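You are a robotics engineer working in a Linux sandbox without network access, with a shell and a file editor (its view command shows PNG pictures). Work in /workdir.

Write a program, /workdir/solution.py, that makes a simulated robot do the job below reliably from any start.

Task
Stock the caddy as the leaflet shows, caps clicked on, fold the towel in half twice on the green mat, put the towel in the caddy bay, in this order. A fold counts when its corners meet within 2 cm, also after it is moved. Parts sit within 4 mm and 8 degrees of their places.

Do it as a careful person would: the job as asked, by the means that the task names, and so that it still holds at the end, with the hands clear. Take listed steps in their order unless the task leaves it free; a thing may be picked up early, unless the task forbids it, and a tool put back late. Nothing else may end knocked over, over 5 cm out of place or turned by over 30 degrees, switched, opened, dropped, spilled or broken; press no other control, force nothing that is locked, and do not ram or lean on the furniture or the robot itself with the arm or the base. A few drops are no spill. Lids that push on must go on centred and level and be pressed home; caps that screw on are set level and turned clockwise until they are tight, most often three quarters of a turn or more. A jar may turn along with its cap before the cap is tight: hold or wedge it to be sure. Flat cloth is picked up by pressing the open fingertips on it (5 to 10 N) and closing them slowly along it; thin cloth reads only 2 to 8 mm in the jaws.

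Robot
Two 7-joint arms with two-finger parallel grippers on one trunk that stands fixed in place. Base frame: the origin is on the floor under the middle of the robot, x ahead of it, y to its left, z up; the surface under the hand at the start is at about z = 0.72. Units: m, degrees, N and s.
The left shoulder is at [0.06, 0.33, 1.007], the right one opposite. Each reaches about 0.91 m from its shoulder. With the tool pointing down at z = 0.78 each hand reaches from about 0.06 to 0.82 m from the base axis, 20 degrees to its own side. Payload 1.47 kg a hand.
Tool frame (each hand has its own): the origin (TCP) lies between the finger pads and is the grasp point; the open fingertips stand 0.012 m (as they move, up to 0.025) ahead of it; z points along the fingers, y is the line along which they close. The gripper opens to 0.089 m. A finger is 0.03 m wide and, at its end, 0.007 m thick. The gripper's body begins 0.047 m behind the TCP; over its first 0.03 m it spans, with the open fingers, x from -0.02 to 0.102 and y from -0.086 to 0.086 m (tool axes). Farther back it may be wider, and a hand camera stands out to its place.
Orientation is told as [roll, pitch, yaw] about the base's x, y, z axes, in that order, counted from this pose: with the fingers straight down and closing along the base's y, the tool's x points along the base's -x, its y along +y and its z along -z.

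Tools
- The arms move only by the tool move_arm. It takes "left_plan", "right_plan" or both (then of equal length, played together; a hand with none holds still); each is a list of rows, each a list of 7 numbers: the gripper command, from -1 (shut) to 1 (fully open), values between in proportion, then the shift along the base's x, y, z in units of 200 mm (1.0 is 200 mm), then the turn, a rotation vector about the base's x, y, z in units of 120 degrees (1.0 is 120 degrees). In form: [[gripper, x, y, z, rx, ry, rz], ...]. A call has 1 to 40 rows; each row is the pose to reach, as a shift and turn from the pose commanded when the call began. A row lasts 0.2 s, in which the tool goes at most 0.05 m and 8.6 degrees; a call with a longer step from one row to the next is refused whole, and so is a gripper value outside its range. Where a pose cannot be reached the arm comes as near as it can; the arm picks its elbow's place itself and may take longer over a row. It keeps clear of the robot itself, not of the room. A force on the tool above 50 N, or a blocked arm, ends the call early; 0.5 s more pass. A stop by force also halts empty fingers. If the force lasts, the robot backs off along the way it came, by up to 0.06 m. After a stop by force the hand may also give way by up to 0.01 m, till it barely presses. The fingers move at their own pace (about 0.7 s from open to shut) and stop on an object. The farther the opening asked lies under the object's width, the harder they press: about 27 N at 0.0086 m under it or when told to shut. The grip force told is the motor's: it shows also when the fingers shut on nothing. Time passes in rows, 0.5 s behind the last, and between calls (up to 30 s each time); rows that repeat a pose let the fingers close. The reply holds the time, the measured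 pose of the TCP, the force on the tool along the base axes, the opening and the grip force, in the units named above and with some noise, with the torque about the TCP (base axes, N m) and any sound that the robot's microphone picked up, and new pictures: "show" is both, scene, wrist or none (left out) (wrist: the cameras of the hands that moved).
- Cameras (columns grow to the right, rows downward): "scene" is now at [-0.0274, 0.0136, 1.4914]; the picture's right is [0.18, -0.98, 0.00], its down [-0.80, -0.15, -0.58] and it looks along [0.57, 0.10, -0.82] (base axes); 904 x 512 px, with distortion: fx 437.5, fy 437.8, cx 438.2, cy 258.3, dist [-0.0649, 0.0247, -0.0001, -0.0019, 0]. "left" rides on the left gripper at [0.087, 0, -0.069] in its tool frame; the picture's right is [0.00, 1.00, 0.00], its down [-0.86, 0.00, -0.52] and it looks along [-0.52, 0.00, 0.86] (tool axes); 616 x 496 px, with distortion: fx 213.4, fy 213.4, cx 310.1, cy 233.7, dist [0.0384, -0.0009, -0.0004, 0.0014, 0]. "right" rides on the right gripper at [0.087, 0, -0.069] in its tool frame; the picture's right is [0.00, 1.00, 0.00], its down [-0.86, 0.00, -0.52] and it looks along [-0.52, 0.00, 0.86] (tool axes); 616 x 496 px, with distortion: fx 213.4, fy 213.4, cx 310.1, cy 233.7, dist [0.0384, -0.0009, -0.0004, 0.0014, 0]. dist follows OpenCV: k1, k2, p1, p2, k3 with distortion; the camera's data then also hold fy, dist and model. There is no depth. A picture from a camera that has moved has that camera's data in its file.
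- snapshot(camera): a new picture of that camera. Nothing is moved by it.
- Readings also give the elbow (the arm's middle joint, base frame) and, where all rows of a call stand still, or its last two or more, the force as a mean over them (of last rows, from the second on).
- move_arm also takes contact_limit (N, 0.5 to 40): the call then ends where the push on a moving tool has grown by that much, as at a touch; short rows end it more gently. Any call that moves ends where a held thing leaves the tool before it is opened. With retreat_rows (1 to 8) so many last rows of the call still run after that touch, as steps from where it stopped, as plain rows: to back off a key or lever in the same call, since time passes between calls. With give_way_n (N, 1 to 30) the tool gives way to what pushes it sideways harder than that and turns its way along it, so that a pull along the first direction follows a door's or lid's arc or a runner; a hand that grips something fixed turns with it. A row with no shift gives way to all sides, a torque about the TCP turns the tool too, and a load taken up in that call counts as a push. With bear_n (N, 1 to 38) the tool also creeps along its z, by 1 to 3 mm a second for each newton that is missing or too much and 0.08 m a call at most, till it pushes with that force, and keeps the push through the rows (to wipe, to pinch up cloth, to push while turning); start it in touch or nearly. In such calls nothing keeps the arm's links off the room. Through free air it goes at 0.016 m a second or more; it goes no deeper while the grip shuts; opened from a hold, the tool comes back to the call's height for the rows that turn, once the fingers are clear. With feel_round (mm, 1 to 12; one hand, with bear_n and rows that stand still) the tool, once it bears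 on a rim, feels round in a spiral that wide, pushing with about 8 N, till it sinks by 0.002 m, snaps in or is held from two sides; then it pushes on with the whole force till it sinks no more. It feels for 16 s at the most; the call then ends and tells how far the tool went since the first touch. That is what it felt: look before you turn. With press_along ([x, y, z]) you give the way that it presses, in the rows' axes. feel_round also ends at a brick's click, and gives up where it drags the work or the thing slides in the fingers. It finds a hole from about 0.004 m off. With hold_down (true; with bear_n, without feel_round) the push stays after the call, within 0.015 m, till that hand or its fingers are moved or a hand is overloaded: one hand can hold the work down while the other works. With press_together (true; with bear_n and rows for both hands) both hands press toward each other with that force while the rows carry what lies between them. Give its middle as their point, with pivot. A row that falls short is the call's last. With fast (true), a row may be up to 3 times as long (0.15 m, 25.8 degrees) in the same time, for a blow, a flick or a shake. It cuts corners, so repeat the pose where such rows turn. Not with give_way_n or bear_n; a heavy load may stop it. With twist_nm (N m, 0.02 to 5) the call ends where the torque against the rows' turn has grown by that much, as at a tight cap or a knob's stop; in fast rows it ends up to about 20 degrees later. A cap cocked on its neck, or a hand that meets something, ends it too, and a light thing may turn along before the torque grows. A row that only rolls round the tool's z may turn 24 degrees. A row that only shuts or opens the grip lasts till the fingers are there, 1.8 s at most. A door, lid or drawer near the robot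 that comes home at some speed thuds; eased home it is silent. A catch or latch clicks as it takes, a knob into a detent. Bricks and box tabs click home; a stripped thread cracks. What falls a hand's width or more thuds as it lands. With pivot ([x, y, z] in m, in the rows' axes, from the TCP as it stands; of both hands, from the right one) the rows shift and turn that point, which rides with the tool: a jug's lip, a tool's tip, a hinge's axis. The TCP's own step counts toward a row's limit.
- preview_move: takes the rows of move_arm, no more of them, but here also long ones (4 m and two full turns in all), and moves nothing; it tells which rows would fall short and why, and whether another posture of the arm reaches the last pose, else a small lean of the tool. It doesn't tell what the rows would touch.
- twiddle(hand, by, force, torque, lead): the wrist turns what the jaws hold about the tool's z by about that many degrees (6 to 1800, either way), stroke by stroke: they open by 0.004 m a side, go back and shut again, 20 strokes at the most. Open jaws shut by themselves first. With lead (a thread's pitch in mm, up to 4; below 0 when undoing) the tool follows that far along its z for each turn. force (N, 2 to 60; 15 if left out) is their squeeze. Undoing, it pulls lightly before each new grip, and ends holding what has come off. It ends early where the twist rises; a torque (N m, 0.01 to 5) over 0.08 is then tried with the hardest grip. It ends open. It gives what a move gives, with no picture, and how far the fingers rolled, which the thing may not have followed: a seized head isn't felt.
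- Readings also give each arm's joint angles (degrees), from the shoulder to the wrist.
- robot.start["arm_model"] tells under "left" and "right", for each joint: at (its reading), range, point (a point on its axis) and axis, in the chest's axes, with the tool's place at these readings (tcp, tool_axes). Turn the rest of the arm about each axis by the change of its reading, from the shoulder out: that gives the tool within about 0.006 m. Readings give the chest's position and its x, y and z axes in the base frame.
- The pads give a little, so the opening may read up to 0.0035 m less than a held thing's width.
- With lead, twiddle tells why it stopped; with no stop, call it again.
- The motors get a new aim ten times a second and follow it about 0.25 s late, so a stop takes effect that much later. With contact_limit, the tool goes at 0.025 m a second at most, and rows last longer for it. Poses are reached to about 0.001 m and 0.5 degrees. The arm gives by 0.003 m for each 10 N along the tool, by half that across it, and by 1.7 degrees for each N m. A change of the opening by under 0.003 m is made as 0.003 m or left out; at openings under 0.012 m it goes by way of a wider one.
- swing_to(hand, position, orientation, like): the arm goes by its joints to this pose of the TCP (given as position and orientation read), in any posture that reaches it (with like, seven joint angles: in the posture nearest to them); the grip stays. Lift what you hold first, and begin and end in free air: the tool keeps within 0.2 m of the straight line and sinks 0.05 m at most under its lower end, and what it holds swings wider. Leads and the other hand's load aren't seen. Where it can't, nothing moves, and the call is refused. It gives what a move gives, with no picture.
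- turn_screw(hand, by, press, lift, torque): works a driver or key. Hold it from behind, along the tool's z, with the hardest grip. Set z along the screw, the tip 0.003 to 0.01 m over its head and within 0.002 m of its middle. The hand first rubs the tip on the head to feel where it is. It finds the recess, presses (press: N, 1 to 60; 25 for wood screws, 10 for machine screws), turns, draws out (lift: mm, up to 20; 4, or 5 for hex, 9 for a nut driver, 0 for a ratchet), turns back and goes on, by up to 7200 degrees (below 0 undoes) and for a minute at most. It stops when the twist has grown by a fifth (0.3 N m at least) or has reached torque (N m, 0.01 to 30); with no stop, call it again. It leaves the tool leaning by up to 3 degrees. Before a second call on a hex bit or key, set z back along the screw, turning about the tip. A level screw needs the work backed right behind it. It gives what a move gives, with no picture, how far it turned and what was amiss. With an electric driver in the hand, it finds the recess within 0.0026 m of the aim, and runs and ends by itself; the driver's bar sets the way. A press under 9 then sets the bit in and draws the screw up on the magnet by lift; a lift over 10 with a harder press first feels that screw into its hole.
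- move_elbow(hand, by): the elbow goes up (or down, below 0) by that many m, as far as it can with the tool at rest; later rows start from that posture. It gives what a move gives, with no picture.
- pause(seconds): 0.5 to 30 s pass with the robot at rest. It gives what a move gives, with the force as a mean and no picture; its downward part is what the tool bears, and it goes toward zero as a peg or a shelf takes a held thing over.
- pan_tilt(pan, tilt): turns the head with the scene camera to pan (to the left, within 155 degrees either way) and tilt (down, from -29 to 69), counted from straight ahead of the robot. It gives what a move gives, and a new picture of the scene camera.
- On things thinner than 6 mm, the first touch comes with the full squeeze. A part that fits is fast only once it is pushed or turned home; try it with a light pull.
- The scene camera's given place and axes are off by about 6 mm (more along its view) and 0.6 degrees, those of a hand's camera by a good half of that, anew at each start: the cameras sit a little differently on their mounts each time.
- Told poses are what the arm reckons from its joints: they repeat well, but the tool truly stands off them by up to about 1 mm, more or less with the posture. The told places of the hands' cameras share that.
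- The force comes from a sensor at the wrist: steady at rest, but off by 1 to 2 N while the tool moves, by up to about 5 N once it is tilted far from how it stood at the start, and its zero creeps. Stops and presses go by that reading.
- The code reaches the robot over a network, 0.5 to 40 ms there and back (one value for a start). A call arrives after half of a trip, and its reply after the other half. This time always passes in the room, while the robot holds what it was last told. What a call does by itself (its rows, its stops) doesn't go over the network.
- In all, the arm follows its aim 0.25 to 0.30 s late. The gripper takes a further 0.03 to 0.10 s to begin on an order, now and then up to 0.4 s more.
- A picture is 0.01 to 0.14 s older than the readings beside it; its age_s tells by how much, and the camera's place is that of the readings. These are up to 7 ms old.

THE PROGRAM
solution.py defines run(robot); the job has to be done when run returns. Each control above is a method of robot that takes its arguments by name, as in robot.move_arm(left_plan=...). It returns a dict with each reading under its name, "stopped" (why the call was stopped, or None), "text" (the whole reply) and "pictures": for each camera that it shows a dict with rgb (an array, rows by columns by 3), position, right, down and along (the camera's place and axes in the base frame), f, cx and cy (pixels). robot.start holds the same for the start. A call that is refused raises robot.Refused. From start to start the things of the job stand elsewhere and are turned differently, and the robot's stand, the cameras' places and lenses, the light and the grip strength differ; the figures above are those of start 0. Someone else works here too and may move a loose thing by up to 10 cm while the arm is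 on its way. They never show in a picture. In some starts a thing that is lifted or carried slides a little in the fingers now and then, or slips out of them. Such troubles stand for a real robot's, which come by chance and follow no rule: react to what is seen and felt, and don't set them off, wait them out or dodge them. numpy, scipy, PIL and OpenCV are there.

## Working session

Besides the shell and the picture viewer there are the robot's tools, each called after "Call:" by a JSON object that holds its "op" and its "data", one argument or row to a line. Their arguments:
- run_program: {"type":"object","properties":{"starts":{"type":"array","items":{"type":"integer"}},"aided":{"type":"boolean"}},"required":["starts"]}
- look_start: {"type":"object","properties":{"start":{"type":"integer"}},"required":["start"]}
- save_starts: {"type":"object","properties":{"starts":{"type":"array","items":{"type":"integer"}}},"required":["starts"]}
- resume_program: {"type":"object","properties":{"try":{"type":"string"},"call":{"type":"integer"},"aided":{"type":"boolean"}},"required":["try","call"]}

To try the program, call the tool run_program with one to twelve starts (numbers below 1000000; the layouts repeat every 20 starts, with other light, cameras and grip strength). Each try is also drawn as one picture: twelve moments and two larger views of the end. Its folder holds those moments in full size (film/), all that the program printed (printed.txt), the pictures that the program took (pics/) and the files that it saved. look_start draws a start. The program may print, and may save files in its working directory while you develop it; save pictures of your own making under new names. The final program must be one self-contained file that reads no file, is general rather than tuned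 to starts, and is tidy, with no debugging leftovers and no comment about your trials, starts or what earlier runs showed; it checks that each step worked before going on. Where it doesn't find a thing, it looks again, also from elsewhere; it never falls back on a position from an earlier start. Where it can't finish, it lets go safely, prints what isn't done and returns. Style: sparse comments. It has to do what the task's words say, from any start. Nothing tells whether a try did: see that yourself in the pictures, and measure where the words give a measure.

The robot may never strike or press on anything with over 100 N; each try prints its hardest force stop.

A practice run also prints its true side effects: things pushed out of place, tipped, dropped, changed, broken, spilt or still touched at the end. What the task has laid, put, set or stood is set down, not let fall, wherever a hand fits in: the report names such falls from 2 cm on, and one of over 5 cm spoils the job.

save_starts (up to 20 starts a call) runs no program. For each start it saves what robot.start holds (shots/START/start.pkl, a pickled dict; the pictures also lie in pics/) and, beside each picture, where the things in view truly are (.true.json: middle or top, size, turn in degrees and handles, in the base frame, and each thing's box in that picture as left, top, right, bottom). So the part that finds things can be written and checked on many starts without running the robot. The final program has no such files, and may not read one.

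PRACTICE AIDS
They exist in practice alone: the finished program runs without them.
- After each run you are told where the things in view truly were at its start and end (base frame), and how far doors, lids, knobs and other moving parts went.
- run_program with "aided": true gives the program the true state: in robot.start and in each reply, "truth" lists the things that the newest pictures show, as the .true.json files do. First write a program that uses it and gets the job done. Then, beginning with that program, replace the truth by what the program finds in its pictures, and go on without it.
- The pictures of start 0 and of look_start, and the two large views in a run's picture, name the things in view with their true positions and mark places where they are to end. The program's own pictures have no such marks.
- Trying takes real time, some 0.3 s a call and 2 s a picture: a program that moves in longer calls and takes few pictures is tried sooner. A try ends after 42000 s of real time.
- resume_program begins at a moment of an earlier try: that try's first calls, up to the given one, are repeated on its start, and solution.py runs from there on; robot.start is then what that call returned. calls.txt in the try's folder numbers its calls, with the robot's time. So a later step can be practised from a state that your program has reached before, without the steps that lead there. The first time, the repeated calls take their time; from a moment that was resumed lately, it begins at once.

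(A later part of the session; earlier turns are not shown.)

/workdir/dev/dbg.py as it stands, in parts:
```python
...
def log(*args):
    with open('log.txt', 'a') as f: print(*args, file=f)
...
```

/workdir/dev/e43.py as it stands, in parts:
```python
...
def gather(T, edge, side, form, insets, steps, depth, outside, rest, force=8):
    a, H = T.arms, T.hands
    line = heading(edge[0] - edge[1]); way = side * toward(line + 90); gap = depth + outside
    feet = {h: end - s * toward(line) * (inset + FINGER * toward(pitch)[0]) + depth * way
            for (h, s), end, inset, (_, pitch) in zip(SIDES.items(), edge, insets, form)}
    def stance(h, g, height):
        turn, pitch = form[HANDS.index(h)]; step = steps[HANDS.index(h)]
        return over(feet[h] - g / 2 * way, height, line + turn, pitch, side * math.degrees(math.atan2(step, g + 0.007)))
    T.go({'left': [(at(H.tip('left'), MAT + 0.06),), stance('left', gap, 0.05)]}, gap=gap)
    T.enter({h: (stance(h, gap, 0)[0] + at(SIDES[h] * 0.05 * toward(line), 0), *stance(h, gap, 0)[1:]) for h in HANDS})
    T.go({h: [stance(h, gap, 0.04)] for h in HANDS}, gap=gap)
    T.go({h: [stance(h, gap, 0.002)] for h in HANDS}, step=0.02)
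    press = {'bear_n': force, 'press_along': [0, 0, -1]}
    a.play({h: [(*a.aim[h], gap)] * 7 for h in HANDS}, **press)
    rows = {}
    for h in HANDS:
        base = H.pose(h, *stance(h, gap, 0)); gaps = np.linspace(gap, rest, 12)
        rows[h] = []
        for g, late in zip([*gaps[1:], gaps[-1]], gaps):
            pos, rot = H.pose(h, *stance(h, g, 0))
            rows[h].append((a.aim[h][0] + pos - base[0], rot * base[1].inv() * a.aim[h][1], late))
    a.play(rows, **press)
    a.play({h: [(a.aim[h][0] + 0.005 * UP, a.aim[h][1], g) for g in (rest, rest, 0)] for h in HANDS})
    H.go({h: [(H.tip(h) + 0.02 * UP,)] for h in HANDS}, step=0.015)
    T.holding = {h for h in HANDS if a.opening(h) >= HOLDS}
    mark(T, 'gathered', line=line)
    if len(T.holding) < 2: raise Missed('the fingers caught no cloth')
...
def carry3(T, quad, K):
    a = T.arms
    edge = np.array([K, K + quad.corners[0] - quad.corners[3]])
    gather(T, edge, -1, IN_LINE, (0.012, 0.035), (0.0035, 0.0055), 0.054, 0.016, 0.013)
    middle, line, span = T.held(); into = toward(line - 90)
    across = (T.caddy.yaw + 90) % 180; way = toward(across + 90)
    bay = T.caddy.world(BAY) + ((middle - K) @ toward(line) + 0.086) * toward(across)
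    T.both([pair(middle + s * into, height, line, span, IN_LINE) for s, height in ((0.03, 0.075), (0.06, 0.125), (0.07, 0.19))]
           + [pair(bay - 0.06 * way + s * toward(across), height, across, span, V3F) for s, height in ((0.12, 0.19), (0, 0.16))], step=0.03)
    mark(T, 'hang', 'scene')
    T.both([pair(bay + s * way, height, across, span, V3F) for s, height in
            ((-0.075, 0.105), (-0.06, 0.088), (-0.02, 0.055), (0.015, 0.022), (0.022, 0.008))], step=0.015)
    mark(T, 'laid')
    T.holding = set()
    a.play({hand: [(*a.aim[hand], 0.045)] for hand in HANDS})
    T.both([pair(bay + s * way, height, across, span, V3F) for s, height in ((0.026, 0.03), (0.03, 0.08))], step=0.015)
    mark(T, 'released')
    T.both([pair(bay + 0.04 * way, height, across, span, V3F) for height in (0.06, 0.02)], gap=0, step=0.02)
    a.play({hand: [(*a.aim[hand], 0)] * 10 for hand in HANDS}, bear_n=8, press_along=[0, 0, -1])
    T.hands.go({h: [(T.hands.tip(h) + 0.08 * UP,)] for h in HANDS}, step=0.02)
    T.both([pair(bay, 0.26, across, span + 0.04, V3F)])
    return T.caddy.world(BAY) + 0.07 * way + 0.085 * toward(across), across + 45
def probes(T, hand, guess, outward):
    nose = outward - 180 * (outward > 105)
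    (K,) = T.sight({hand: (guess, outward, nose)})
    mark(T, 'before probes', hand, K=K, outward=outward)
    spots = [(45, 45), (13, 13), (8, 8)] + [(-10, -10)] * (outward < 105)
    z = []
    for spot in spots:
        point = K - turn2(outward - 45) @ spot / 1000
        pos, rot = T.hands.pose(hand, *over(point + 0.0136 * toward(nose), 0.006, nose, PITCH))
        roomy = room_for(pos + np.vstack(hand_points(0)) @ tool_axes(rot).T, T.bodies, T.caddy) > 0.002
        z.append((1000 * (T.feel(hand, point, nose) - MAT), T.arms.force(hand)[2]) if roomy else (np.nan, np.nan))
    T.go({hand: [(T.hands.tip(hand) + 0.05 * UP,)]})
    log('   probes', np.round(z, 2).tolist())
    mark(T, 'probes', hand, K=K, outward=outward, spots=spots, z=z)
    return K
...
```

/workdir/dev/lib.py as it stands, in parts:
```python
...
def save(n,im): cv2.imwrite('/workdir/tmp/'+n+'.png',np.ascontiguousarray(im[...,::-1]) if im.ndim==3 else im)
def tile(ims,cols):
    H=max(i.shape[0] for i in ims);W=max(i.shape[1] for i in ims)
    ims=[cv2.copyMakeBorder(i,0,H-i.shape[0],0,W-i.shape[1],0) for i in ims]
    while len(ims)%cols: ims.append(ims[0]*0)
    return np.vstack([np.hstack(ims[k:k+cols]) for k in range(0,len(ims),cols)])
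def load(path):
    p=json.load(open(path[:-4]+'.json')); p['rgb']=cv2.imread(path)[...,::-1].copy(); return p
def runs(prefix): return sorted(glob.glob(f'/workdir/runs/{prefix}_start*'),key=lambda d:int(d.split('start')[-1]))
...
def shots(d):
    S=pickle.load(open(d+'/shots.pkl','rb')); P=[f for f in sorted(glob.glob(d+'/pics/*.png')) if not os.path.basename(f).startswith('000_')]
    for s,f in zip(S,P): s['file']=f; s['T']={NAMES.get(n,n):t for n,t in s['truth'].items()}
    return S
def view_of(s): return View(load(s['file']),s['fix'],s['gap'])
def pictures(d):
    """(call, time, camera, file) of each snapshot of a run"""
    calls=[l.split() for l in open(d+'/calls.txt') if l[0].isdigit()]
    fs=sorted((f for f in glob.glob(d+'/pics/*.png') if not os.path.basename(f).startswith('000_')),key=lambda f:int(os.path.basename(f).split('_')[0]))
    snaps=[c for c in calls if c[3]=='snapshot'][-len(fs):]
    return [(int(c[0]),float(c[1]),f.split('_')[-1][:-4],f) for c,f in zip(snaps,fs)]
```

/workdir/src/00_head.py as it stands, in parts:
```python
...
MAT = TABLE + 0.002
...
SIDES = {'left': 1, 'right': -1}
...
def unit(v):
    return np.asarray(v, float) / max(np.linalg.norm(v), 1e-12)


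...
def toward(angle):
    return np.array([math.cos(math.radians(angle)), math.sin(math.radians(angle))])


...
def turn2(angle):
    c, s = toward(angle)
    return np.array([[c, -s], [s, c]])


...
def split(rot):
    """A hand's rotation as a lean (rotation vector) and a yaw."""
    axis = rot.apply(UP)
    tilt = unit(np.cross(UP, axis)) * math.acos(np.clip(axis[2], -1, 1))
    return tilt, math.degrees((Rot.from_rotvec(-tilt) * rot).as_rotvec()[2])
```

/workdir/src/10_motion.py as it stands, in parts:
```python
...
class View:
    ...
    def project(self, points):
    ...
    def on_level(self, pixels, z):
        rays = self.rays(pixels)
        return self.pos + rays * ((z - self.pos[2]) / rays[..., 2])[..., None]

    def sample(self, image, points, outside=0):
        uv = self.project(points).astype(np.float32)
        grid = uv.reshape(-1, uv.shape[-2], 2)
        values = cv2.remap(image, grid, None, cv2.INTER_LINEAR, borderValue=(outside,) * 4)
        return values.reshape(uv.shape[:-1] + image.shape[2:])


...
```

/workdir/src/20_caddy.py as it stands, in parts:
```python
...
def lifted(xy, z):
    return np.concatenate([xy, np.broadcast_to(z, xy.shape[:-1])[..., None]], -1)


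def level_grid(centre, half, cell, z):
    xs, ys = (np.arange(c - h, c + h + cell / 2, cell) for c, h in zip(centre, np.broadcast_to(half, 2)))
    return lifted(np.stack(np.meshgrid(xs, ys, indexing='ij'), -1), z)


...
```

```bash
cd /workdir; cat > dev/t43.py <<'E'
import sys,glob,re
for d in sorted(glob.glob(f'/workdir/runs/{sys.argv[1]}_start*')):
    if len(sys.argv)>2 and d[-3:] not in sys.argv[2:]: continue
    L=open(d+'/log.txt').read().split('STOCKED')[-1].split('\n'); out=[]
    for l in L:
        if l.startswith('STEP'): out.append('\n  %s f%s'%(l.split()[1].split('.')[0],l.split()[-1]))
        elif l.startswith('   true'): out.append('o'+l.split('open ')[1].split()[0]+' '+l.split('DIST ')[1].replace(', ',' '))
        elif l.startswith('MISSED'): out.append('MISS '+' '.join(l.split()[2:]))
        elif l.startswith('  tail'): out.append('t'+l.split()[1][2:])
        elif l.startswith('   pinch'): out.append('p'+','.join(str(round(float(v)*1000)) for v in re.findall(r': (?:np.float64\()?(0\.\d+)',l)))
        elif l.startswith('   span'): out.append('s'+l.split()[1][2:])
        elif l.startswith('  seams'): out.append('seam'+'/'.join(re.findall(r"': (\d+)",l)))
        elif l.startswith('  CARRY'): out.append(l.strip())
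        elif l.startswith('   !!') and 'left the tool' not in l: out.append('!'+l[6:70])
    print(d[-3:],' '.join(out))
E
python3 dev/t43.py 043
```

```text
240 
  324 f0 o0.25 [49 106 141 154 173 176] p2 t334 p2 t401 p10 s449 seam10/5 p2 s245 
  448 f0 o0.92 [275 299 335 354 438 458] p0,2 MISS the fingers caught no cloth 
  482 f0 o0.87 [286 299 307 328 427 436] p3 t377 p3 t421 !556.6 ['right hand out of reach, approached as far as the arm ca MISS a hand did not get there !558.1 ['right hand out of reach, approached as far as the arm ca 
  575 f0 o0.18 [32 53 66 162 199 204] p4 t325 p3 t417 p2 s437 seam15/25 p4 s234 
  708 f0 o0.91 [266 294 307 347 404 452] p3,2 s253 
  749 f1 o0.5 [24 39 276 288 293 306] o0.5 [24 39 276 288 293 306]
241 
  330 f0 o0.31 [13 137 150 178 240 250] p2 t359 p2 t411 p2 s437 seam10/10 p8 s232 
  457 f0 o0.93 [283 299 333 347 441 454] p2,2 s265 
  496 f1 o0.51 [2 5 297 297 298 298] p6,4 MISS a hand did not get there 
  543 f1 o0.27 [1 8 18 19 25 25] p3 t249 p4 t299 p4 t292 p6 t295 p4 MISS no corner of the towel came free 
  715 f0 o0.36 [6 28 216 219 224 226] p2 t292 p3 t418 !781.7 ['right hand out of reach, approached as far as the arm ca MISS a hand did not get there !782.4 ['right hand out of reach, approached as far as the arm ca 
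  798 f0 o0.23 [68 111 124 162 173 242] o0.23 [68 111 124 162 173 242]
242 
  321 f0 o0.3 [70 112 149 173 227 232] p0 p2 t357 p2 t41 p2 s436 seam8/9 p2 s236 
  455 f0 o0.91 [276 299 311 348 419 453] p0,3 MISS the fingers caught no cloth 
  490 f0 o0.85 [288 289 298 316 414 428] p2 t363 p2 t411 p2 s439 seam7/7 p3 s223 
  616 f0 o0.89 [256 293 340 341 430 443] p3,2 s254 
  658 f1 o0.52 [12 38 279 291 298 310] p2 t368 p2 t41 p2 s424 seam30/24 p3 s206 
  786 f0 o0.87 [239 253 328 357 410 432] p2,2 s229 
  824 f1 o0.54 [32 35 287 288 293 297] p11,0 MISS the fingers caught no cloth 
  859 f1 o0.53 [35 35 286 288 288 290] p8,3 
  903 f2 o0.28 [19 34 40 159 179 179] o0.28 [13 33 34 160 173 179]
243 !swing failed right [ 0.3   -0.55   1.055] [  0.   0. 180.] 
  319 f0 o0.29 [79 102 151 171 223 227] p2 t319 p3 t411 p3 s439 seam10/21 p2 s23 
  452 f0 o0.84 [269 275 283 345 397 429] p4 t373 p3 t43 p10 s455 seam20/44 p2 s225 
  589 f0 o0.51 [67 261 261 269 320 453] p3 t374 p2 t417 p2 s438 seam72/68 p3 s236 
  708 f0 o0.79 [249 278 294 323 362 443] p4 t368 p4 t414 p11 s439 seam99/173 p3 s274 
  839 f0 o0.81 [192 268 331 346 398 417] o0.81 [192 268 331 346 398 417]
244 
  362 f0 o0.3 [46 97 126 174 218 227] p2 t332 p9 t379 p2 t398 p2 s426 seam6/15 p3 s222 
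  512 f0 o0.84 [263 293 303 339 422 426] p2 t335 p3 t42 p4 s427 seam78/30 p2 s204 
  638 f0 o0.63 [218 236 266 328 340 418] p7 t351 p5 t352 MISS the towel is not where it was 
  724 f0 o0.38 [59 165 219 223 275 427] p11 t308 p3 t405 p4 s418 seam26/29 p4 s203 
  851 f0 o0.47 [50 238 243 249 293 418] o0.47 [50 238 243 249 293 418]
245 
  335 f0 o0.32 [36 124 147 198 245 259] p8 t321 p3 t416 p2 s442 seam22/16 p2 s249 
  479 f0 o0.91 [263 297 322 345 416 453] p3 t364 p4 t394 p2 s446 seam21/29 p2 s231 
  615 f0 o0.89 [276 280 337 337 432 442] p2,2 s248 
  655 f1 o0.53 [23 45 267 283 299 314] p2 t381 p2 t414 p3 s43 seam31/9 p2 s219 
  782 f0 o0.81 [246 288 317 326 388 444] o0.81 [246 288 317 326 388 444]
246 
  326 f0 o0.29 [73 103 147 149 215 223] p5 t252 p4 t368 p2 t411 p4 s431 seam68/42 p3 s222 
  501 f0 o0.76 [253 258 304 332 401 414] p2 t328 p3 t393 p2 s425 seam7/9 p3 s209 
  625 f0 o0.79 [252 269 273 341 386 415] p2 t366 p3 t408 p3 s421 seam22/17 p11 s219 
  761 f0 o0.84 [249 281 324 324 383 451] o0.84 [249 281 324 324 383 451]
247 
  320 f0 o0.29 [61 96 133 154 227 229] p8 t132 p11 t397 p3 s46 seam10/9 p3 s253 
  459 f0 o0.79 [200 267 328 341 386 426] p2 t307 p4 t346 p2 t389 p4 s397 seam37/15 p2 s197 
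  613 f0 o0.69 [226 247 267 317 355 389] p2 t346 p2 t415 p2 s439 seam15/40 p2 s24 
  734 f0 o0.92 [279 294 311 351 426 448] p2,2 s258 
  773 f1 o0.5 [3 23 278 280 291 293] p6,4 
  823 f2 o0.26 [7 14 20 26 28 29] CARRY 2 
  895 f3 o0.24 [15 15 17 28 31 42] o0.24 [15 15 17 28 31 42]
248 
  502 f0 o0.31 [16 137 148 181 248 250] p0 p2 t362 p0 p2 t405 p2 s432 seam7/11 p3 s231 
  644 f0 o0.9 [260 299 334 345 425 453] p0,2 MISS the fingers caught no cloth 
  679 f0 o0.66 [127 286 286 288 329 358] p2 t37 p2 t415 p2 s433 seam11/10 p10 s241 
  815 f0 o0.95 [282 296 334 341 431 458] p2,3 s256 
  859 f1 o0.5 [16 33 287 290 297 300] p2 t347 p2 t416 p2 s43 seam20/28 p3 s233 
  989 f0 o0.6 [156 256 265 265 321 411] o0.6 [156 256 265 265 321 411]
250 
  347 f0 o0.28 [37 107 137 164 205 210] p5 t207 p2 t422 p2 s44 seam37/26 p2 s238 
  474 f0 o0.87 [252 263 336 340 415 435] p2,2 s236 
  518 f1 o0.51 [5 9 288 293 296 301] p4,2 MISS a hand did not get there 
  569 f1 o0.27 [7 10 10 14 22 24] p2 t375 p3 t421 p2 s44 seam42/23 p2 s231 
  698 f0 o0.89 [258 296 318 336 414 441] p2 t348 p3 t408 p4 s44 seam11/30 p2 s233 
  836 f0 o0.91 [273 277 321 342 421 440] p2,3 s248 
  883 f1 o0.51 [5 15 289 291 295 297] p4,4 MISS a hand did not get there 
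  929 f1 o0.26 [6 10 16 17 21 22] o0.26 [6 10 16 17 21 22]
251 
  313 f0 o0.27 [34 114 122 143 186 211] p3 t31 p3 t401 p3 s43 seam24/49 MISS the towel is not where it was 
  421 f0 o0.22 [31 33 49 167 184 189] p7 t267 p4 t395 p3 s415 seam12/18 p2 s214 
  553 f0 o0.77 [204 239 286 336 379 382] p3 t363 p2 t418 p4 s427 seam29/19 p3 s216 
  680 f0 o0.73 [192 230 239 303 339 343] p3 t352 p2 t405 p4 s428 seam91/174 p2 s199 
  812 f0 o0.42 [53 251 254 256 305 434] o0.42 [53 251 254 256 305 434]
257 
  320 f0 o0.3 [27 121 138 173 212 235] p3 t333 p3 t407 p2 s425 seam11/41 p2 s208 
  448 f0 o0.76 [247 267 291 336 386 422] p3 t351 p2 t409 p2 s437 seam68/44 p3 s239 
  572 f0 o0.91 [269 296 330 346 422 457] p2,4 s255 
  613 f1 o0.5 [11 19 283 292 293 302] p3,4 
  663 f2 o0.26 [8 12 14 16 26 27] CARRY 3 
  741 f3 o0.25 [3 13 14 17 17 21] o0.25 [3 13 14 17 17 21]
```

```bash
cd /workdir/dev; cat >> lib.py <<'E'
def events(d):
    E=pickle.load(open(d+'/events.pkl','rb')); S=pickle.load(open(d+'/shots.pkl','rb')); P=pictures(d)[-len(S):]
    for s,p in zip(S,P): s['file']=p[3]; s['call']=p[0]
    return E,S
def ortho(s,c,half,cell,z=MAT+.003,ax=0,text='',dots=True):
    v=view_of(s); c=np.array(c[:2]); g=lifted(c+level_grid((0,0),half,cell,0)[...,:2]@turn2(ax).T,z)[::-1,::-1]
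    im=v.sample(v.rgb,g).copy(); t=s['truth'].get('towel')
    def px(q):
        u=(v.on_level(v.project(q),z)[:2]-c)@turn2(ax); return int((half-u[1])/cell),int((half-u[0])/cell)
    if t and dots:
        for q,col in zip(np.array(t['own_corners']),[(255,0,0),(0,0,255),(255,0,255),(0,0,0)]): cv2.circle(im,px(q),2,col,-1)
    cv2.putText(im,text,(2,12),0,.42,(255,255,255),1); ortho.px=px
    return im
E
cat > t43b.py <<'E'
exec(open('/workdir/dev/lib.py').read())
ims=[]
for d in runs(sys.argv[1]):
    E,S=events(d); steps=[e for e in E if e['tag']=='step']
    for k,e in enumerate(steps):
        if k and e['folds']==0 and e['towel']['lies_open']>.45:
            ims.append(ortho(S[e['shot']],e['towel']['centre'],.25,.0022,text=f"{d[-3:]} {e['t']:.0f} o{e['towel']['lies_open']}"))
print(len(ims)); save('a',tile(ims,8))
E
python3 t43b.py 043
```

```text
35
```

View /workdir/tmp/a.png

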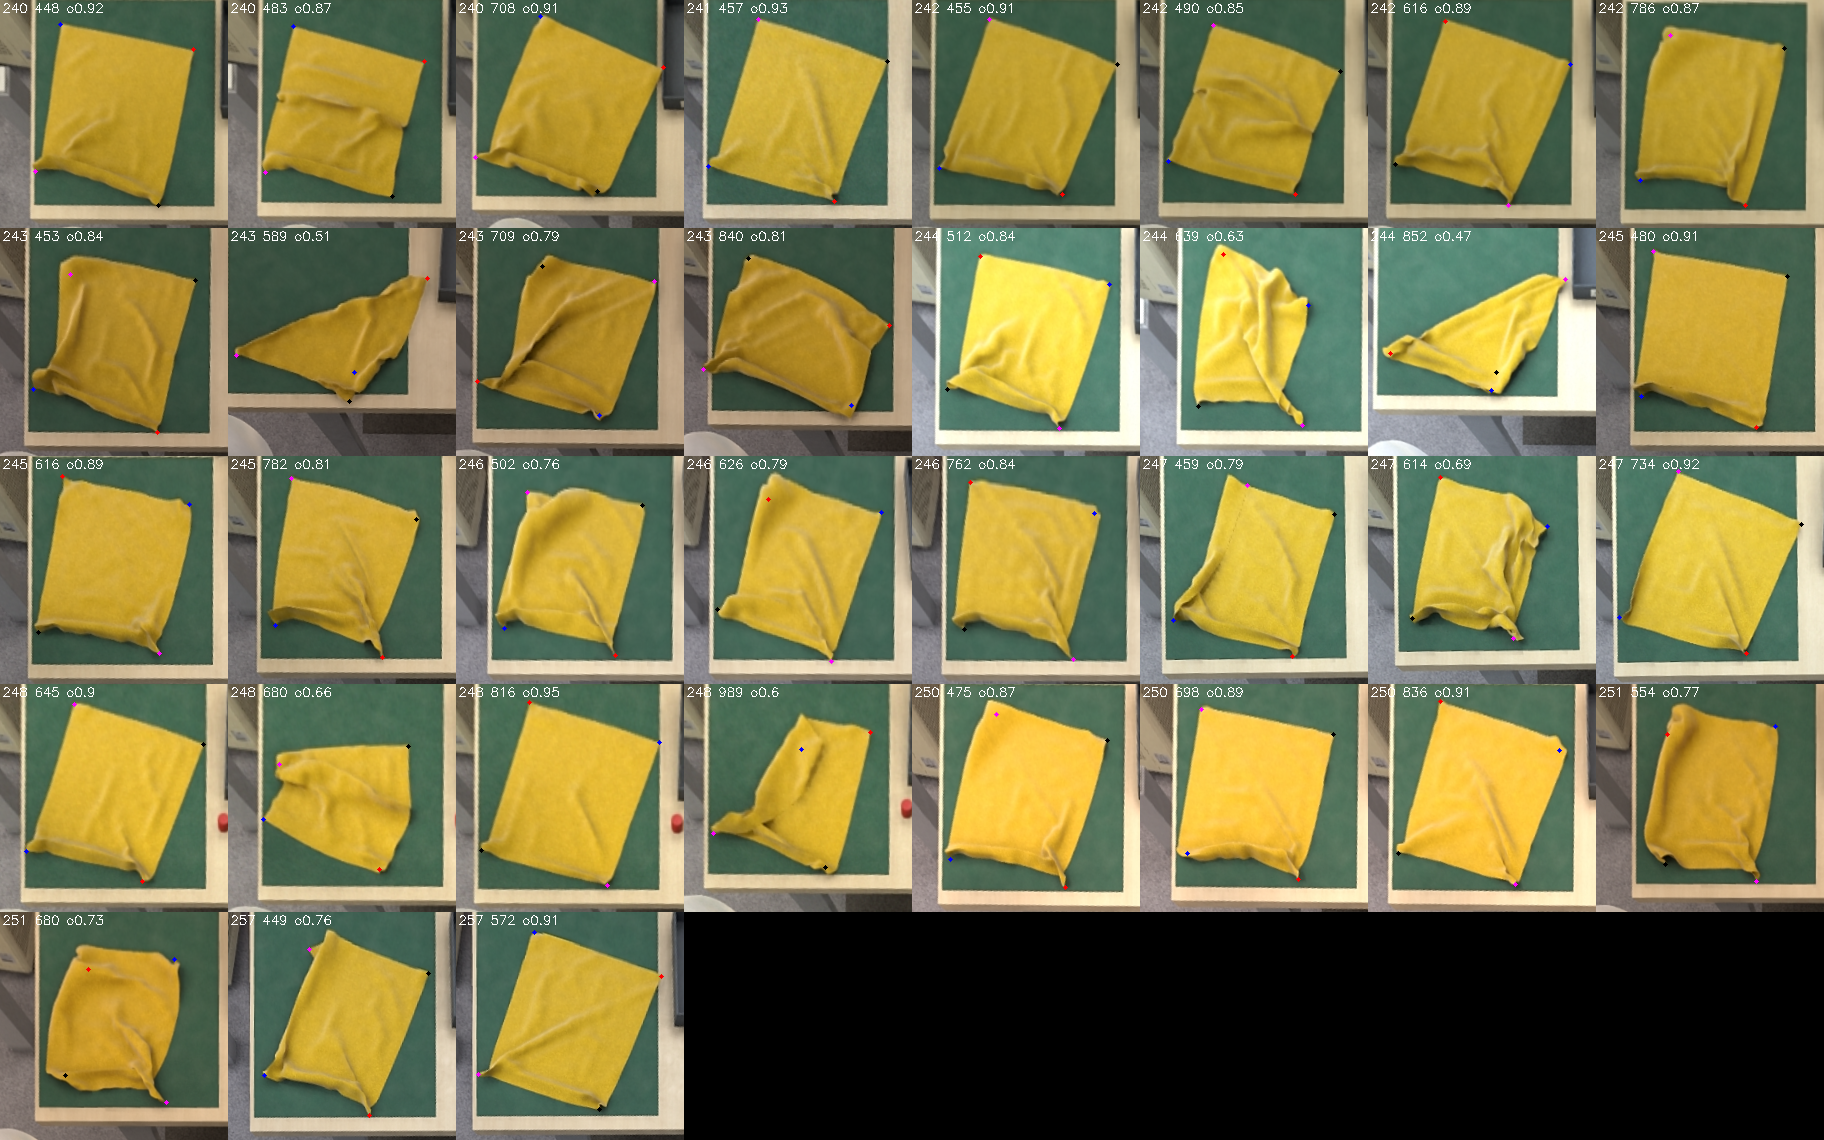

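```bash
cd /workdir/dev; cat > t43c.py <<'E'
exec(open('/workdir/dev/lib.py').read())
np.set_printoptions(precision=0,suppress=True)
ims=[]
for d in runs(sys.argv[1]):
    E,S=events(d)
    for k,e in enumerate(E):
        if e['tag']=='fold1':
            c=e['c'][:,:2]; nxt=next(x for x in E[k:] if x['tag']=='step'); out=[]
            for side,sg in (('left',E[k-2]),('right',E[k-1])):
                f=np.linalg.norm(c-sg['seen'],axis=1).argmin(); n=min(((f+1)%4,(f-1)%4),key=lambda j:np.linalg.norm(c[j]-e[side]))
                u=unit(c[n]-c[f]); inward=np.array([-u[1],u[0]])*SIDES[side]
                p=e[side]-c[f]; r=nxt['c'][n]-nxt['c'][f]
                out.append(f"{side[0]}: seen-true {np.array([(sg['seen']-c[f])@u,(sg['seen']-c[f])@inward])*1000} scene {np.array([(sg['guess']-c[f])@u,(sg['guess']-c[f])@inward])*1000} pinch {np.array([p@u,p@inward])*1000} edge {np.linalg.norm(c[n]-c[f])*1000:.0f}"
                  +(f" -> near-far out {r[:2]@toward(30)*1000:.0f} lat {r[:2]@toward(120)*1000*SIDES[side]:.0f} z {r[2]*1000:.0f}" if nxt['folds']==1 else ' FAIL'))
            print(d[-3:],round(e['t']),'\n        '.join(out))
            if nxt['folds']==1: ims.append(ortho(S[nxt['shot']],nxt['towel']['centre'],.19,.0011,ax=30,text=f"{d[-3:]} {nxt['t']:.0f}"))
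save('a',tile(ims,5))
E
python3 t43c.py 043
```

```text
240 457 l: seen-true [-0.  1.] scene [-2. -0.] pinch [179.   0.] edge 334 FAIL
        r: seen-true [-1. -1.] scene [ 0. -2.] pinch [179.  -4.] edge 354 FAIL
240 716 l: seen-true [-0. -3.] scene [-5. -8.] pinch [179.   1.] edge 347 -> near-far out -16 lat 18 z 0
        r: seen-true [-1. -2.] scene [1. 0.] pinch [178. -16.] edge 307 -> near-far out -36 lat -14 z 7
241 466 l: seen-true [-1. -0.] scene [1. 2.] pinch [178.   0.] edge 346 -> near-far out -2 lat 1 z -1
        r: seen-true [-1. -0.] scene [-1.  1.] pinch [179.   3.] edge 333 -> near-far out -5 lat 1 z -1
242 463 l: seen-true [-2.  0.] scene [-5. -1.] pinch [178.  -0.] edge 348 FAIL
        r: seen-true [-0.  0.] scene [-7.  0.] pinch [179.  -0.] edge 311 FAIL
242 625 l: seen-true [-4. -1.] scene [-7. -3.] pinch [176.  -3.] edge 340 -> near-far out 2 lat -12 z 0
        r: seen-true [-0. -1.] scene [-7. -5.] pinch [179.  -1.] edge 341 -> near-far out -31 lat 21 z 0
242 794 l: seen-true [ -8. -15.] scene [-14. -31.] pinch [171.  -6.] edge 328 -> near-far out -35 lat -3 z -3
        r: seen-true [ 1. -4.] scene [-10. -11.] pinch [180.  -2.] edge 357 -> near-far out -30 lat 8 z 6
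245 624 l: seen-true [-4. -2.] scene [-11.  -8.] pinch [176.  -2.] edge 337 -> near-far out 8 lat -15 z -15
        r: seen-true [-2. -9.] scene [-10. -17.] pinch [178.   2.] edge 337 -> near-far out -30 lat 32 z -10
247 744 l: seen-true [-1. -0.] scene [ 4. -6.] pinch [178.  -2.] edge 351 -> near-far out -5 lat -12 z -19
        r: seen-true [-1. -1.] scene [-8.  0.] pinch [178.   0.] edge 311 -> near-far out -2 lat 2 z 0
248 653 l: seen-true [-2.  1.] scene [-6. -0.] pinch [177.  -0.] edge 345 FAIL
        r: seen-true [-1. -0.] scene [-5. -2.] pinch [178.  -7.] edge 334 FAIL
248 824 l: seen-true [-4. -1.] scene [-8. -3.] pinch [175.   1.] edge 341 -> near-far out -9 lat 10 z -9
        r: seen-true [-0.  0.] scene [-5. -1.] pinch [179.  -1.] edge 334 -> near-far out -32 lat -4 z 3
250 483 l: seen-true [ -8. -14.] scene [-28. -32.] pinch [172.  -8.] edge 336 -> near-far out 1 lat -5 z -1
        r: seen-true [ 0. -1.] scene [-2. -4.] pinch [180.   3.] edge 340 -> near-far out 4 lat 8 z -2
250 845 l: seen-true [-3. -0.] scene [-7. -8.] pinch [176.   5.] edge 342 -> near-far out -1 lat 2 z -4
        r: seen-true [-18. -17.] scene [-21. -20.] pinch [161.  -3.] edge 320 -> near-far out 14 lat 6 z 1
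257 580 l: seen-true [-2. -2.] scene [-7. -3.] pinch [178.   2.] edge 346 -> near-far out 3 lat 10 z -3
        r: seen-true [-0. -0.] scene [-1. -1.] pinch [179.  -6.] edge 329 -> near-far out -4 lat -8 z -16
```

View /workdir/tmp/a.png

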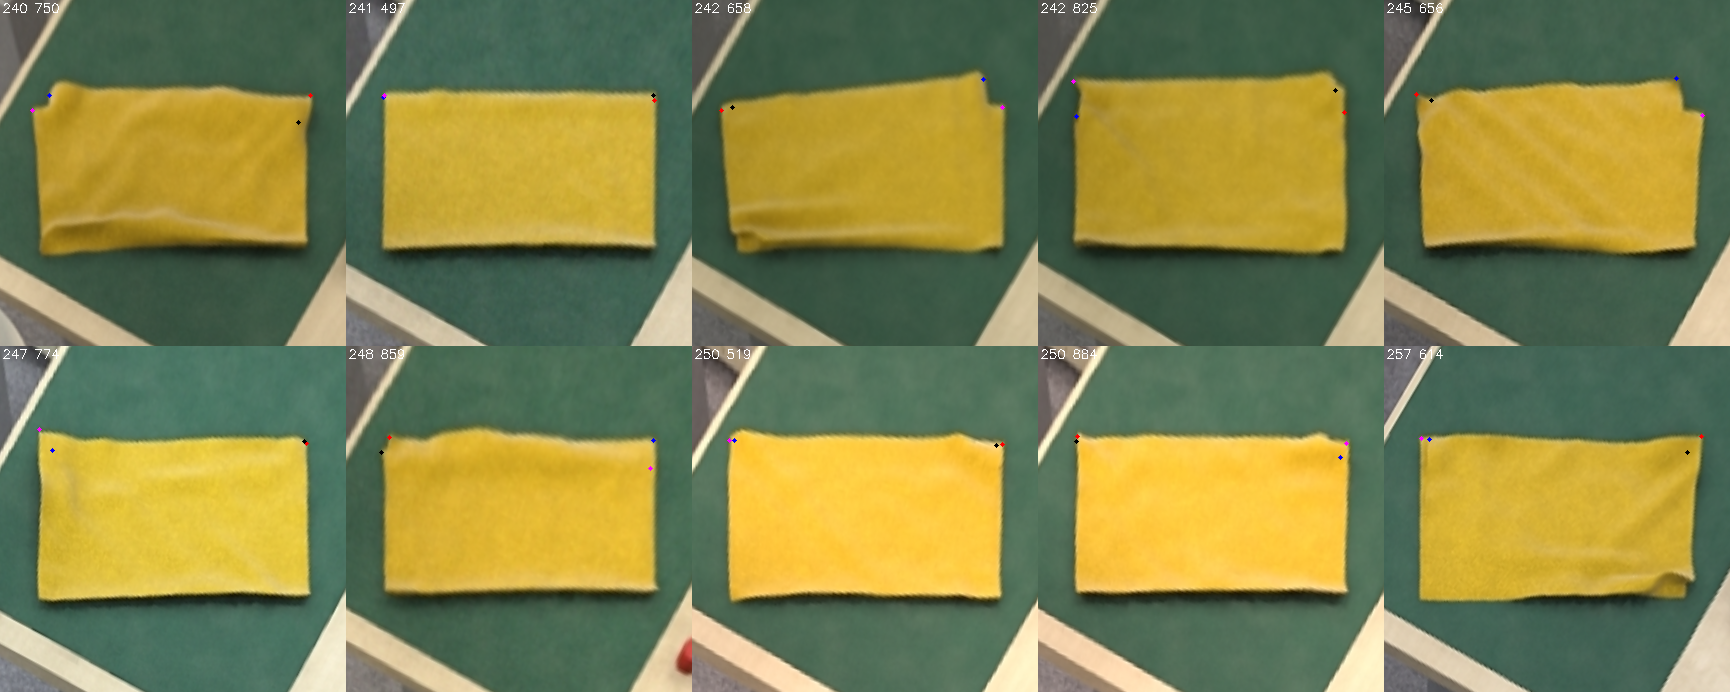

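```bash
cd /workdir/dev; cat > t43d.py <<'E'
exec(open('/workdir/dev/lib.py').read())
ims=[]
for d,tags in (('250',('sight',)),('241',('hem','placed','combed')),('257',('combed','before probes','gathered','laid','released'))):
    E,S=events(f'/workdir/runs/043_start{d}')
    es=[e for e in E if e['tag'] in tags]
    if d=='250': es=[es[0],es[5],es[6],es[7]]
    for e in es[:6]:
        s=S[e['shot']-(e['tag']=='sight' and S[e['shot']]['camera']!=e['hand'])]
        im=load(s['file'])['rgb'][:400,58:558].copy(); cv2.putText(im,f"{d} {e['tag']} {s['t']}",(2,14),0,.5,(255,255,255),1); ims.append(im)
save('a',tile(ims[:12],4))
E
python3 t43d.py
```

```text
(no output)
```

View /workdir/tmp/a.png

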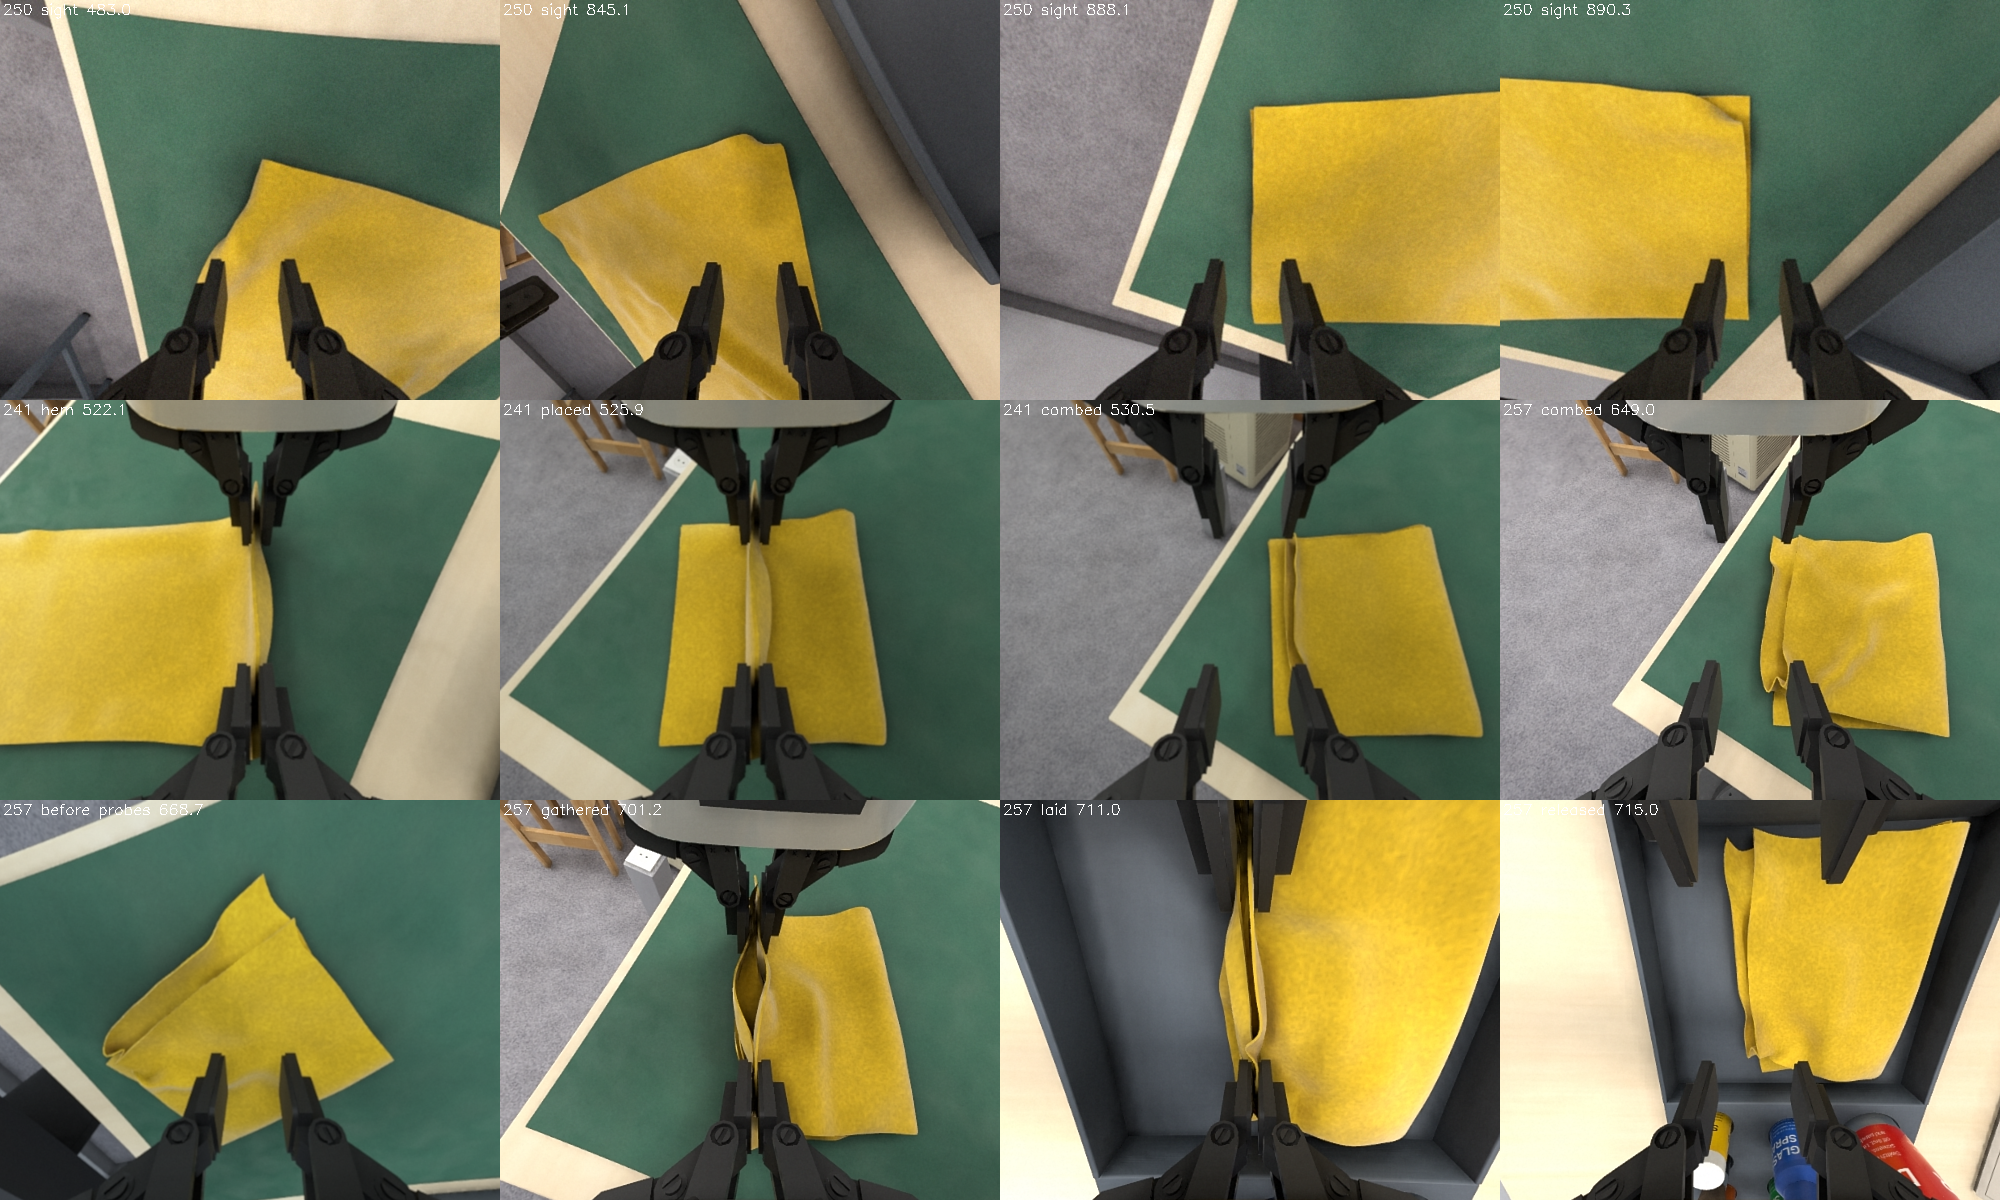

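```bash
cd /workdir/dev; cat > t43e.py <<'E'
exec(open('/workdir/dev/lib.py').read())
np.set_printoptions(precision=1,suppress=True)
for d in runs(sys.argv[1]):
    E,S=events(d)
    for k,e in enumerate(E):
        if e['tag']=='hem':
            st=[x for x in E[:k] if x['tag']=='step'][-1]; c=st['c']
            K=sorted(np.argsort(np.linalg.norm(c[:,:2]-e['goal'],axis=1))[:2],key=lambda j:c[j,2])
            part={0:1,1:0,2:3,3:2} if np.linalg.norm(c[0]-c[1])>.2 else {0:3,3:0,1:2,2:1}
            order=[K[0],K[1],part[K[1]],part[K[0]]]; ax=e['turned']+90
            print(d[-3:],'short',e['short'],'line %.0f turned %.0f'%(e['line'],e['turned']),'K-seen',((c[K[0],:2]-e['goal'])@turn2(ax)*1000),"K'-seen",((c[order[3],:2]-e['start'])@turn2(ax)*1000),((c[order[2],:2]-e['start'])@turn2(ax)*1000))
            for x in E[k:]:
                if x['tag'] in('sight','pluck','carry'): 
                    if x['tag']=='pluck': break
                    if x['tag']=='carry': print('   carry',x['kind'])
                    continue
                if x is not e and x['tag']=='hem': break
                if x['tag']=='hang': ax=180
                C=x['c'][order]; r=np.c_[(C[:,:2]-C[0,:2])@turn2(ax),C[:,2]-MAT]*1000
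                if x['tag']=='hem': r=np.c_[(C[:,:2]-x['tips'][0][:2])@turn2(ax),C[:,2]-x['tips'][0][2]]*1000
                print(f"   {x['tag'][:8]:8s}",*(f"{'('+' '.join('%3.0f'%v for v in q)+')'}" for q in r),'o',x.get('o',''),np.array(x['z']).T.tolist() and np.round(x['z'],1).tolist() if 'z' in x else '', ((x['K']-C[0,:2])@turn2(ax)*1000) if 'z' in x else '')
E
python3 t43e.py 043 | sed 's/np.float64//g'; grep -h -B3 "MISSED.*hand did not" ../runs/043_start2{41,50,40}/log.txt | cut -c1-220
```

```text
241 short 0.064 line 30 turned 29 K-seen [0.6 2.6] K'-seen [1.7 6.1] [2.4 1.1]
   hem      (262 -20 -21) (261 -22 -20) ( -2 -26   2) ( -2 -20  -3) o [0.0064, 0.0044]  
   placed   (  0   0   1) ( -1  -2   2) (-67  -1  32) (-67   4  27) o [0.0064, 0.0044]  
   combed   (  0   0   1) ( -0  -1   2) (-15   2  20) (-22   6  20) o [0.0405, 0.0391]  
   step     (  0   0   1) ( -0  -1   2) (-12   2  15) (-19   6  16) o   
242 short 0.056 line 32 turned 30 K-seen [-1.2 40. ] K'-seen [ 1.2 37.5] [1.5 3.9]
   hem      (251  17 -12) (253 -18  -9) ( -2 -19   1) ( -9  28  13) o [0.0085, 0.0031]  
   placed   (  0   0  10) (  4 -36  12) (-56 -25  33) (-162  81  21) o [0.0024, 0.0031]  
   combed   (  0   0   9) (  3 -35   9) (  1 -38  29) (-134  76  28) o [0.0394, 0.0405]  
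   step     (  0   0   3) (  1 -34   5) (  3 -34  24) (-135  80  28) o   
   before p (  0   0   3) (  1 -34   5) (  3 -34  24) (-135  80  28) o [0.0299, 0.0]  
   probes   (  0   0   3) ( -0 -34   4) ( -4 -30  16) (-136  80  27) o [0.0, 0.0] [[2.4, 10.3], [1.8, 10.2], [1.4, 6.7], [-1.9, 0.7]] [ 10.9 -45.8]
247 short 0.064 line 31 turned 27 K-seen [-14.1   4.1] K'-seen [1.3 0.5] [ 3.6 -1.7]
   hem      (245  -7 -20) (258 -11  -1) ( -2 -28   5) ( -1 -28  -2) o [0.0065, 0.0044]  
   placed   (  0   0   1) ( 13  -4  20) (-54  -4  35) (-53  -5  29) o [0.006, 0.0044]  
   combed   (  0   0   1) ( 20  -2  18) ( 12   2  31) ( 10   0  31) o [0.04, 0.0403]  
   step     (  0   0   1) ( 26  -1   2) ( 25   2  16) ( 20   2  21) o   
   before p (  0   0   1) ( 26  -1   2) ( 25   2  16) ( 20   2  21) o [0.0299, 0.0]  
   probes   (  0   0   1) ( 26  -1   1) ( 26   3  14) ( 23   1  13) o [0.0, 0.0] [[2.2, 11.8], [2.9, 12.0], [2.9, 9.9], [-0.5, 4.8]] [28.3 -0.3]
   carry 2
   gathered (  0   0   1) ( 25   3  11) ( 22   9  24) ( 14   4  21) o [0.0081, 0.0068]  
   hang     (  0   0  74) ( 31  -7  68) ( 43  -1  71) ( 45  -4  86) o [0.0075, 0.0065]  
   laid     (  0   0   4) ( 29  -6   5) ( 39   4  16) ( 26   2  19) o [0.0075, 0.0065]  
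   before p (  0   0   4) ( 29  -6   5) ( 38   4  16) ( 25   1  20) o [0.0296, 0.0296]  
   probes   (  0   0   4) ( 30  -6   5) ( 40   3  15) ( 25   1  17) o [0.0, 0.0296] [[6.2, 5.4], [5.1, 5.8], [3.6, 3.5]] [41.6 -8.4]
   step     (  0   0   4) ( 30  -6   5) ( 40   3  15) ( 25   1  17) o   
250 short 0.056 line 29 turned 29 K-seen [-5.6  1.3] K'-seen [1.9 1.4] [9.7 5.1]
   hem      (259 -22 -14) (264 -21 -13) ( -1 -24  27) ( -1 -25   0) o [0.0036, 0.0021]  
   placed   (  0   0   6) (  5   2   8) (-51   2  59) (-54   0  32) o [0.0036, 0.0021]  
   combed   (  0   0   1) (  5   2   2) ( -0   1  14) (-13   0  25) o [0.0395, 0.0401]  
   step     (  0   0   1) (  6   2   3) (  0   1  11) (-10  -2  20) o   
250 short 0.06 line 27 turned 29 K-seen [1.6 2.4] K'-seen [3.2 1.6] [ 8.7 15.7]
   hem      (262 -18 -15) (258 -17 -10) ( -2  -8  11) ( -1 -21   0) o [0.0044, 0.004]  
   placed   (  0   0   5) ( -4   1  10) (-64  17  41) (-63   3  30) o [0.0044, 0.004]  
   combed   (  0   0   4) ( -4   2  10) (-12  14  21) (-16   3  25) o [0.0405, 0.0401]  
   step     (  0   0   4) ( -3   1   9) ( -9  11  20) (-16   3  20) o   
257 short 0.064 line 26 turned 30 K-seen [-1.7 -0.2] K'-seen [8.4 3.9] [ 0.1 -0.6]
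   hem      (260 -36 -19) (247 -33 -16) ( -5 -24  23) ( -2 -20   7) o [0.0028, 0.0036]  
   placed   (  0   0   1) (-13   3   4) (-64   3  53) (-64   8  36) o [0.0028, 0.0036]  
   combed   (  0   0   1) (-12   2   3) ( -1  -3   9) (-26  -1  12) o [0.04, 0.0396]  
   step     (  0   0   1) (-12   2   3) (  0  -4   8) (-26  -3   8) o   
   before p (  0   0   1) (-12   2   3) (  0  -4   8) (-26  -3   8) o [0.03, 0.0]  
   probes   (  0   0   1) (-12   1   3) (  1  -4   4) (-25  -4   9) o [0.0, 0.0] [[2.2, 12.2], [2.0, 10.4], [1.4, 8.7], [-0.5, 5.7]] [ 5.3 -3.9]
   carry 3
   gathered (  0   0  20) (  0   2  26) ( -3   5  56) ( -4 -11  46) o [0.0071, 0.0032]  
   hang     (  0   0 151) (  1   0 158) (  4 -12 192) (  6 -24 172) o [0.0064, 0.0032]  
   laid     (  0   0   4) ( -0   1  12) ( -4  -7  47) (  0 -22  29) o [0.0064, 0.0032]  
   released (  0   0   4) ( -2   3   6) (  7  -5  23) ( -9 -12  16) o [0.0452, 0.0444]  
   before p (  0   0   4) ( -2   2   6) (  8  -6  12) (-12 -12  10) o [0.03, 0.0]  
   probes   (  0   0   4) ( -2   2   6) (  8  -4  13) (-12 -11  10) o [0.0, 0.0] [[5.7, 5.5], [5.2, 5.5], [nan, nan]] [  7.3 -11. ]
   step     (  0   0   4) ( -2   2   6) (  8  -4  13) (-12 -11  10) o   
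   hem 522.1 [2, 8, 264, 264, 265, 265] [0.0064, 0.0044]
   placed 525.9 [2, 8, 71, 72, 73, 74] [0.0064, 0.0044]
   combed 530.5 [1, 8, 23, 24, 29, 29] [0.0405, 0.0391]
MISSED 536.4 a hand did not get there
--
   pinch 764.6 {'left': 0.0028}
  tail 0.418 27 true corner 2 at 9 z 0.73
   !! 781.7 ['right hand out of reach, approached as far as the arm can: row 2 (row 2: the arm would meet the other arm; short by 0.011 m and 0.0 degrees)'] [[59, 22, 1, 97, -21, 41, 47]]
MISSED 781.7 a hand did not get there
--
   hem 544.6 [4, 27, 261, 263, 265, 267] [0.0036, 0.0021]
   placed 548.8 [5, 27, 60, 63, 74, 76] [0.0036, 0.0021]
   combed 554.6 [5, 13, 13, 16, 27, 29] [0.0395, 0.0401]
MISSED 560.7 a hand did not get there
--
   hem 905.8 [6, 17, 259, 262, 263, 266] [0.0044, 0.004]
   placed 909.8 [6, 18, 63, 68, 69, 75] [0.0044, 0.004]
   combed 914.8 [7, 13, 18, 19, 25, 26] [0.0405, 0.0401]
MISSED 920.8 a hand did not get there
--
   pinch 538.1 {'left': 0.0027}
  tail 0.421 18 true corner 2 at 5 z 0.724
   !! 556.6 ['right hand out of reach, approached as far as the arm can: row 4 (row 4: the arm would meet the other arm; short by 0.014 m and 0.0 degrees)'] [[63, 29, 1, 94, -28, 43, 64]]
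MISSED 556.6 a hand did not get there
```

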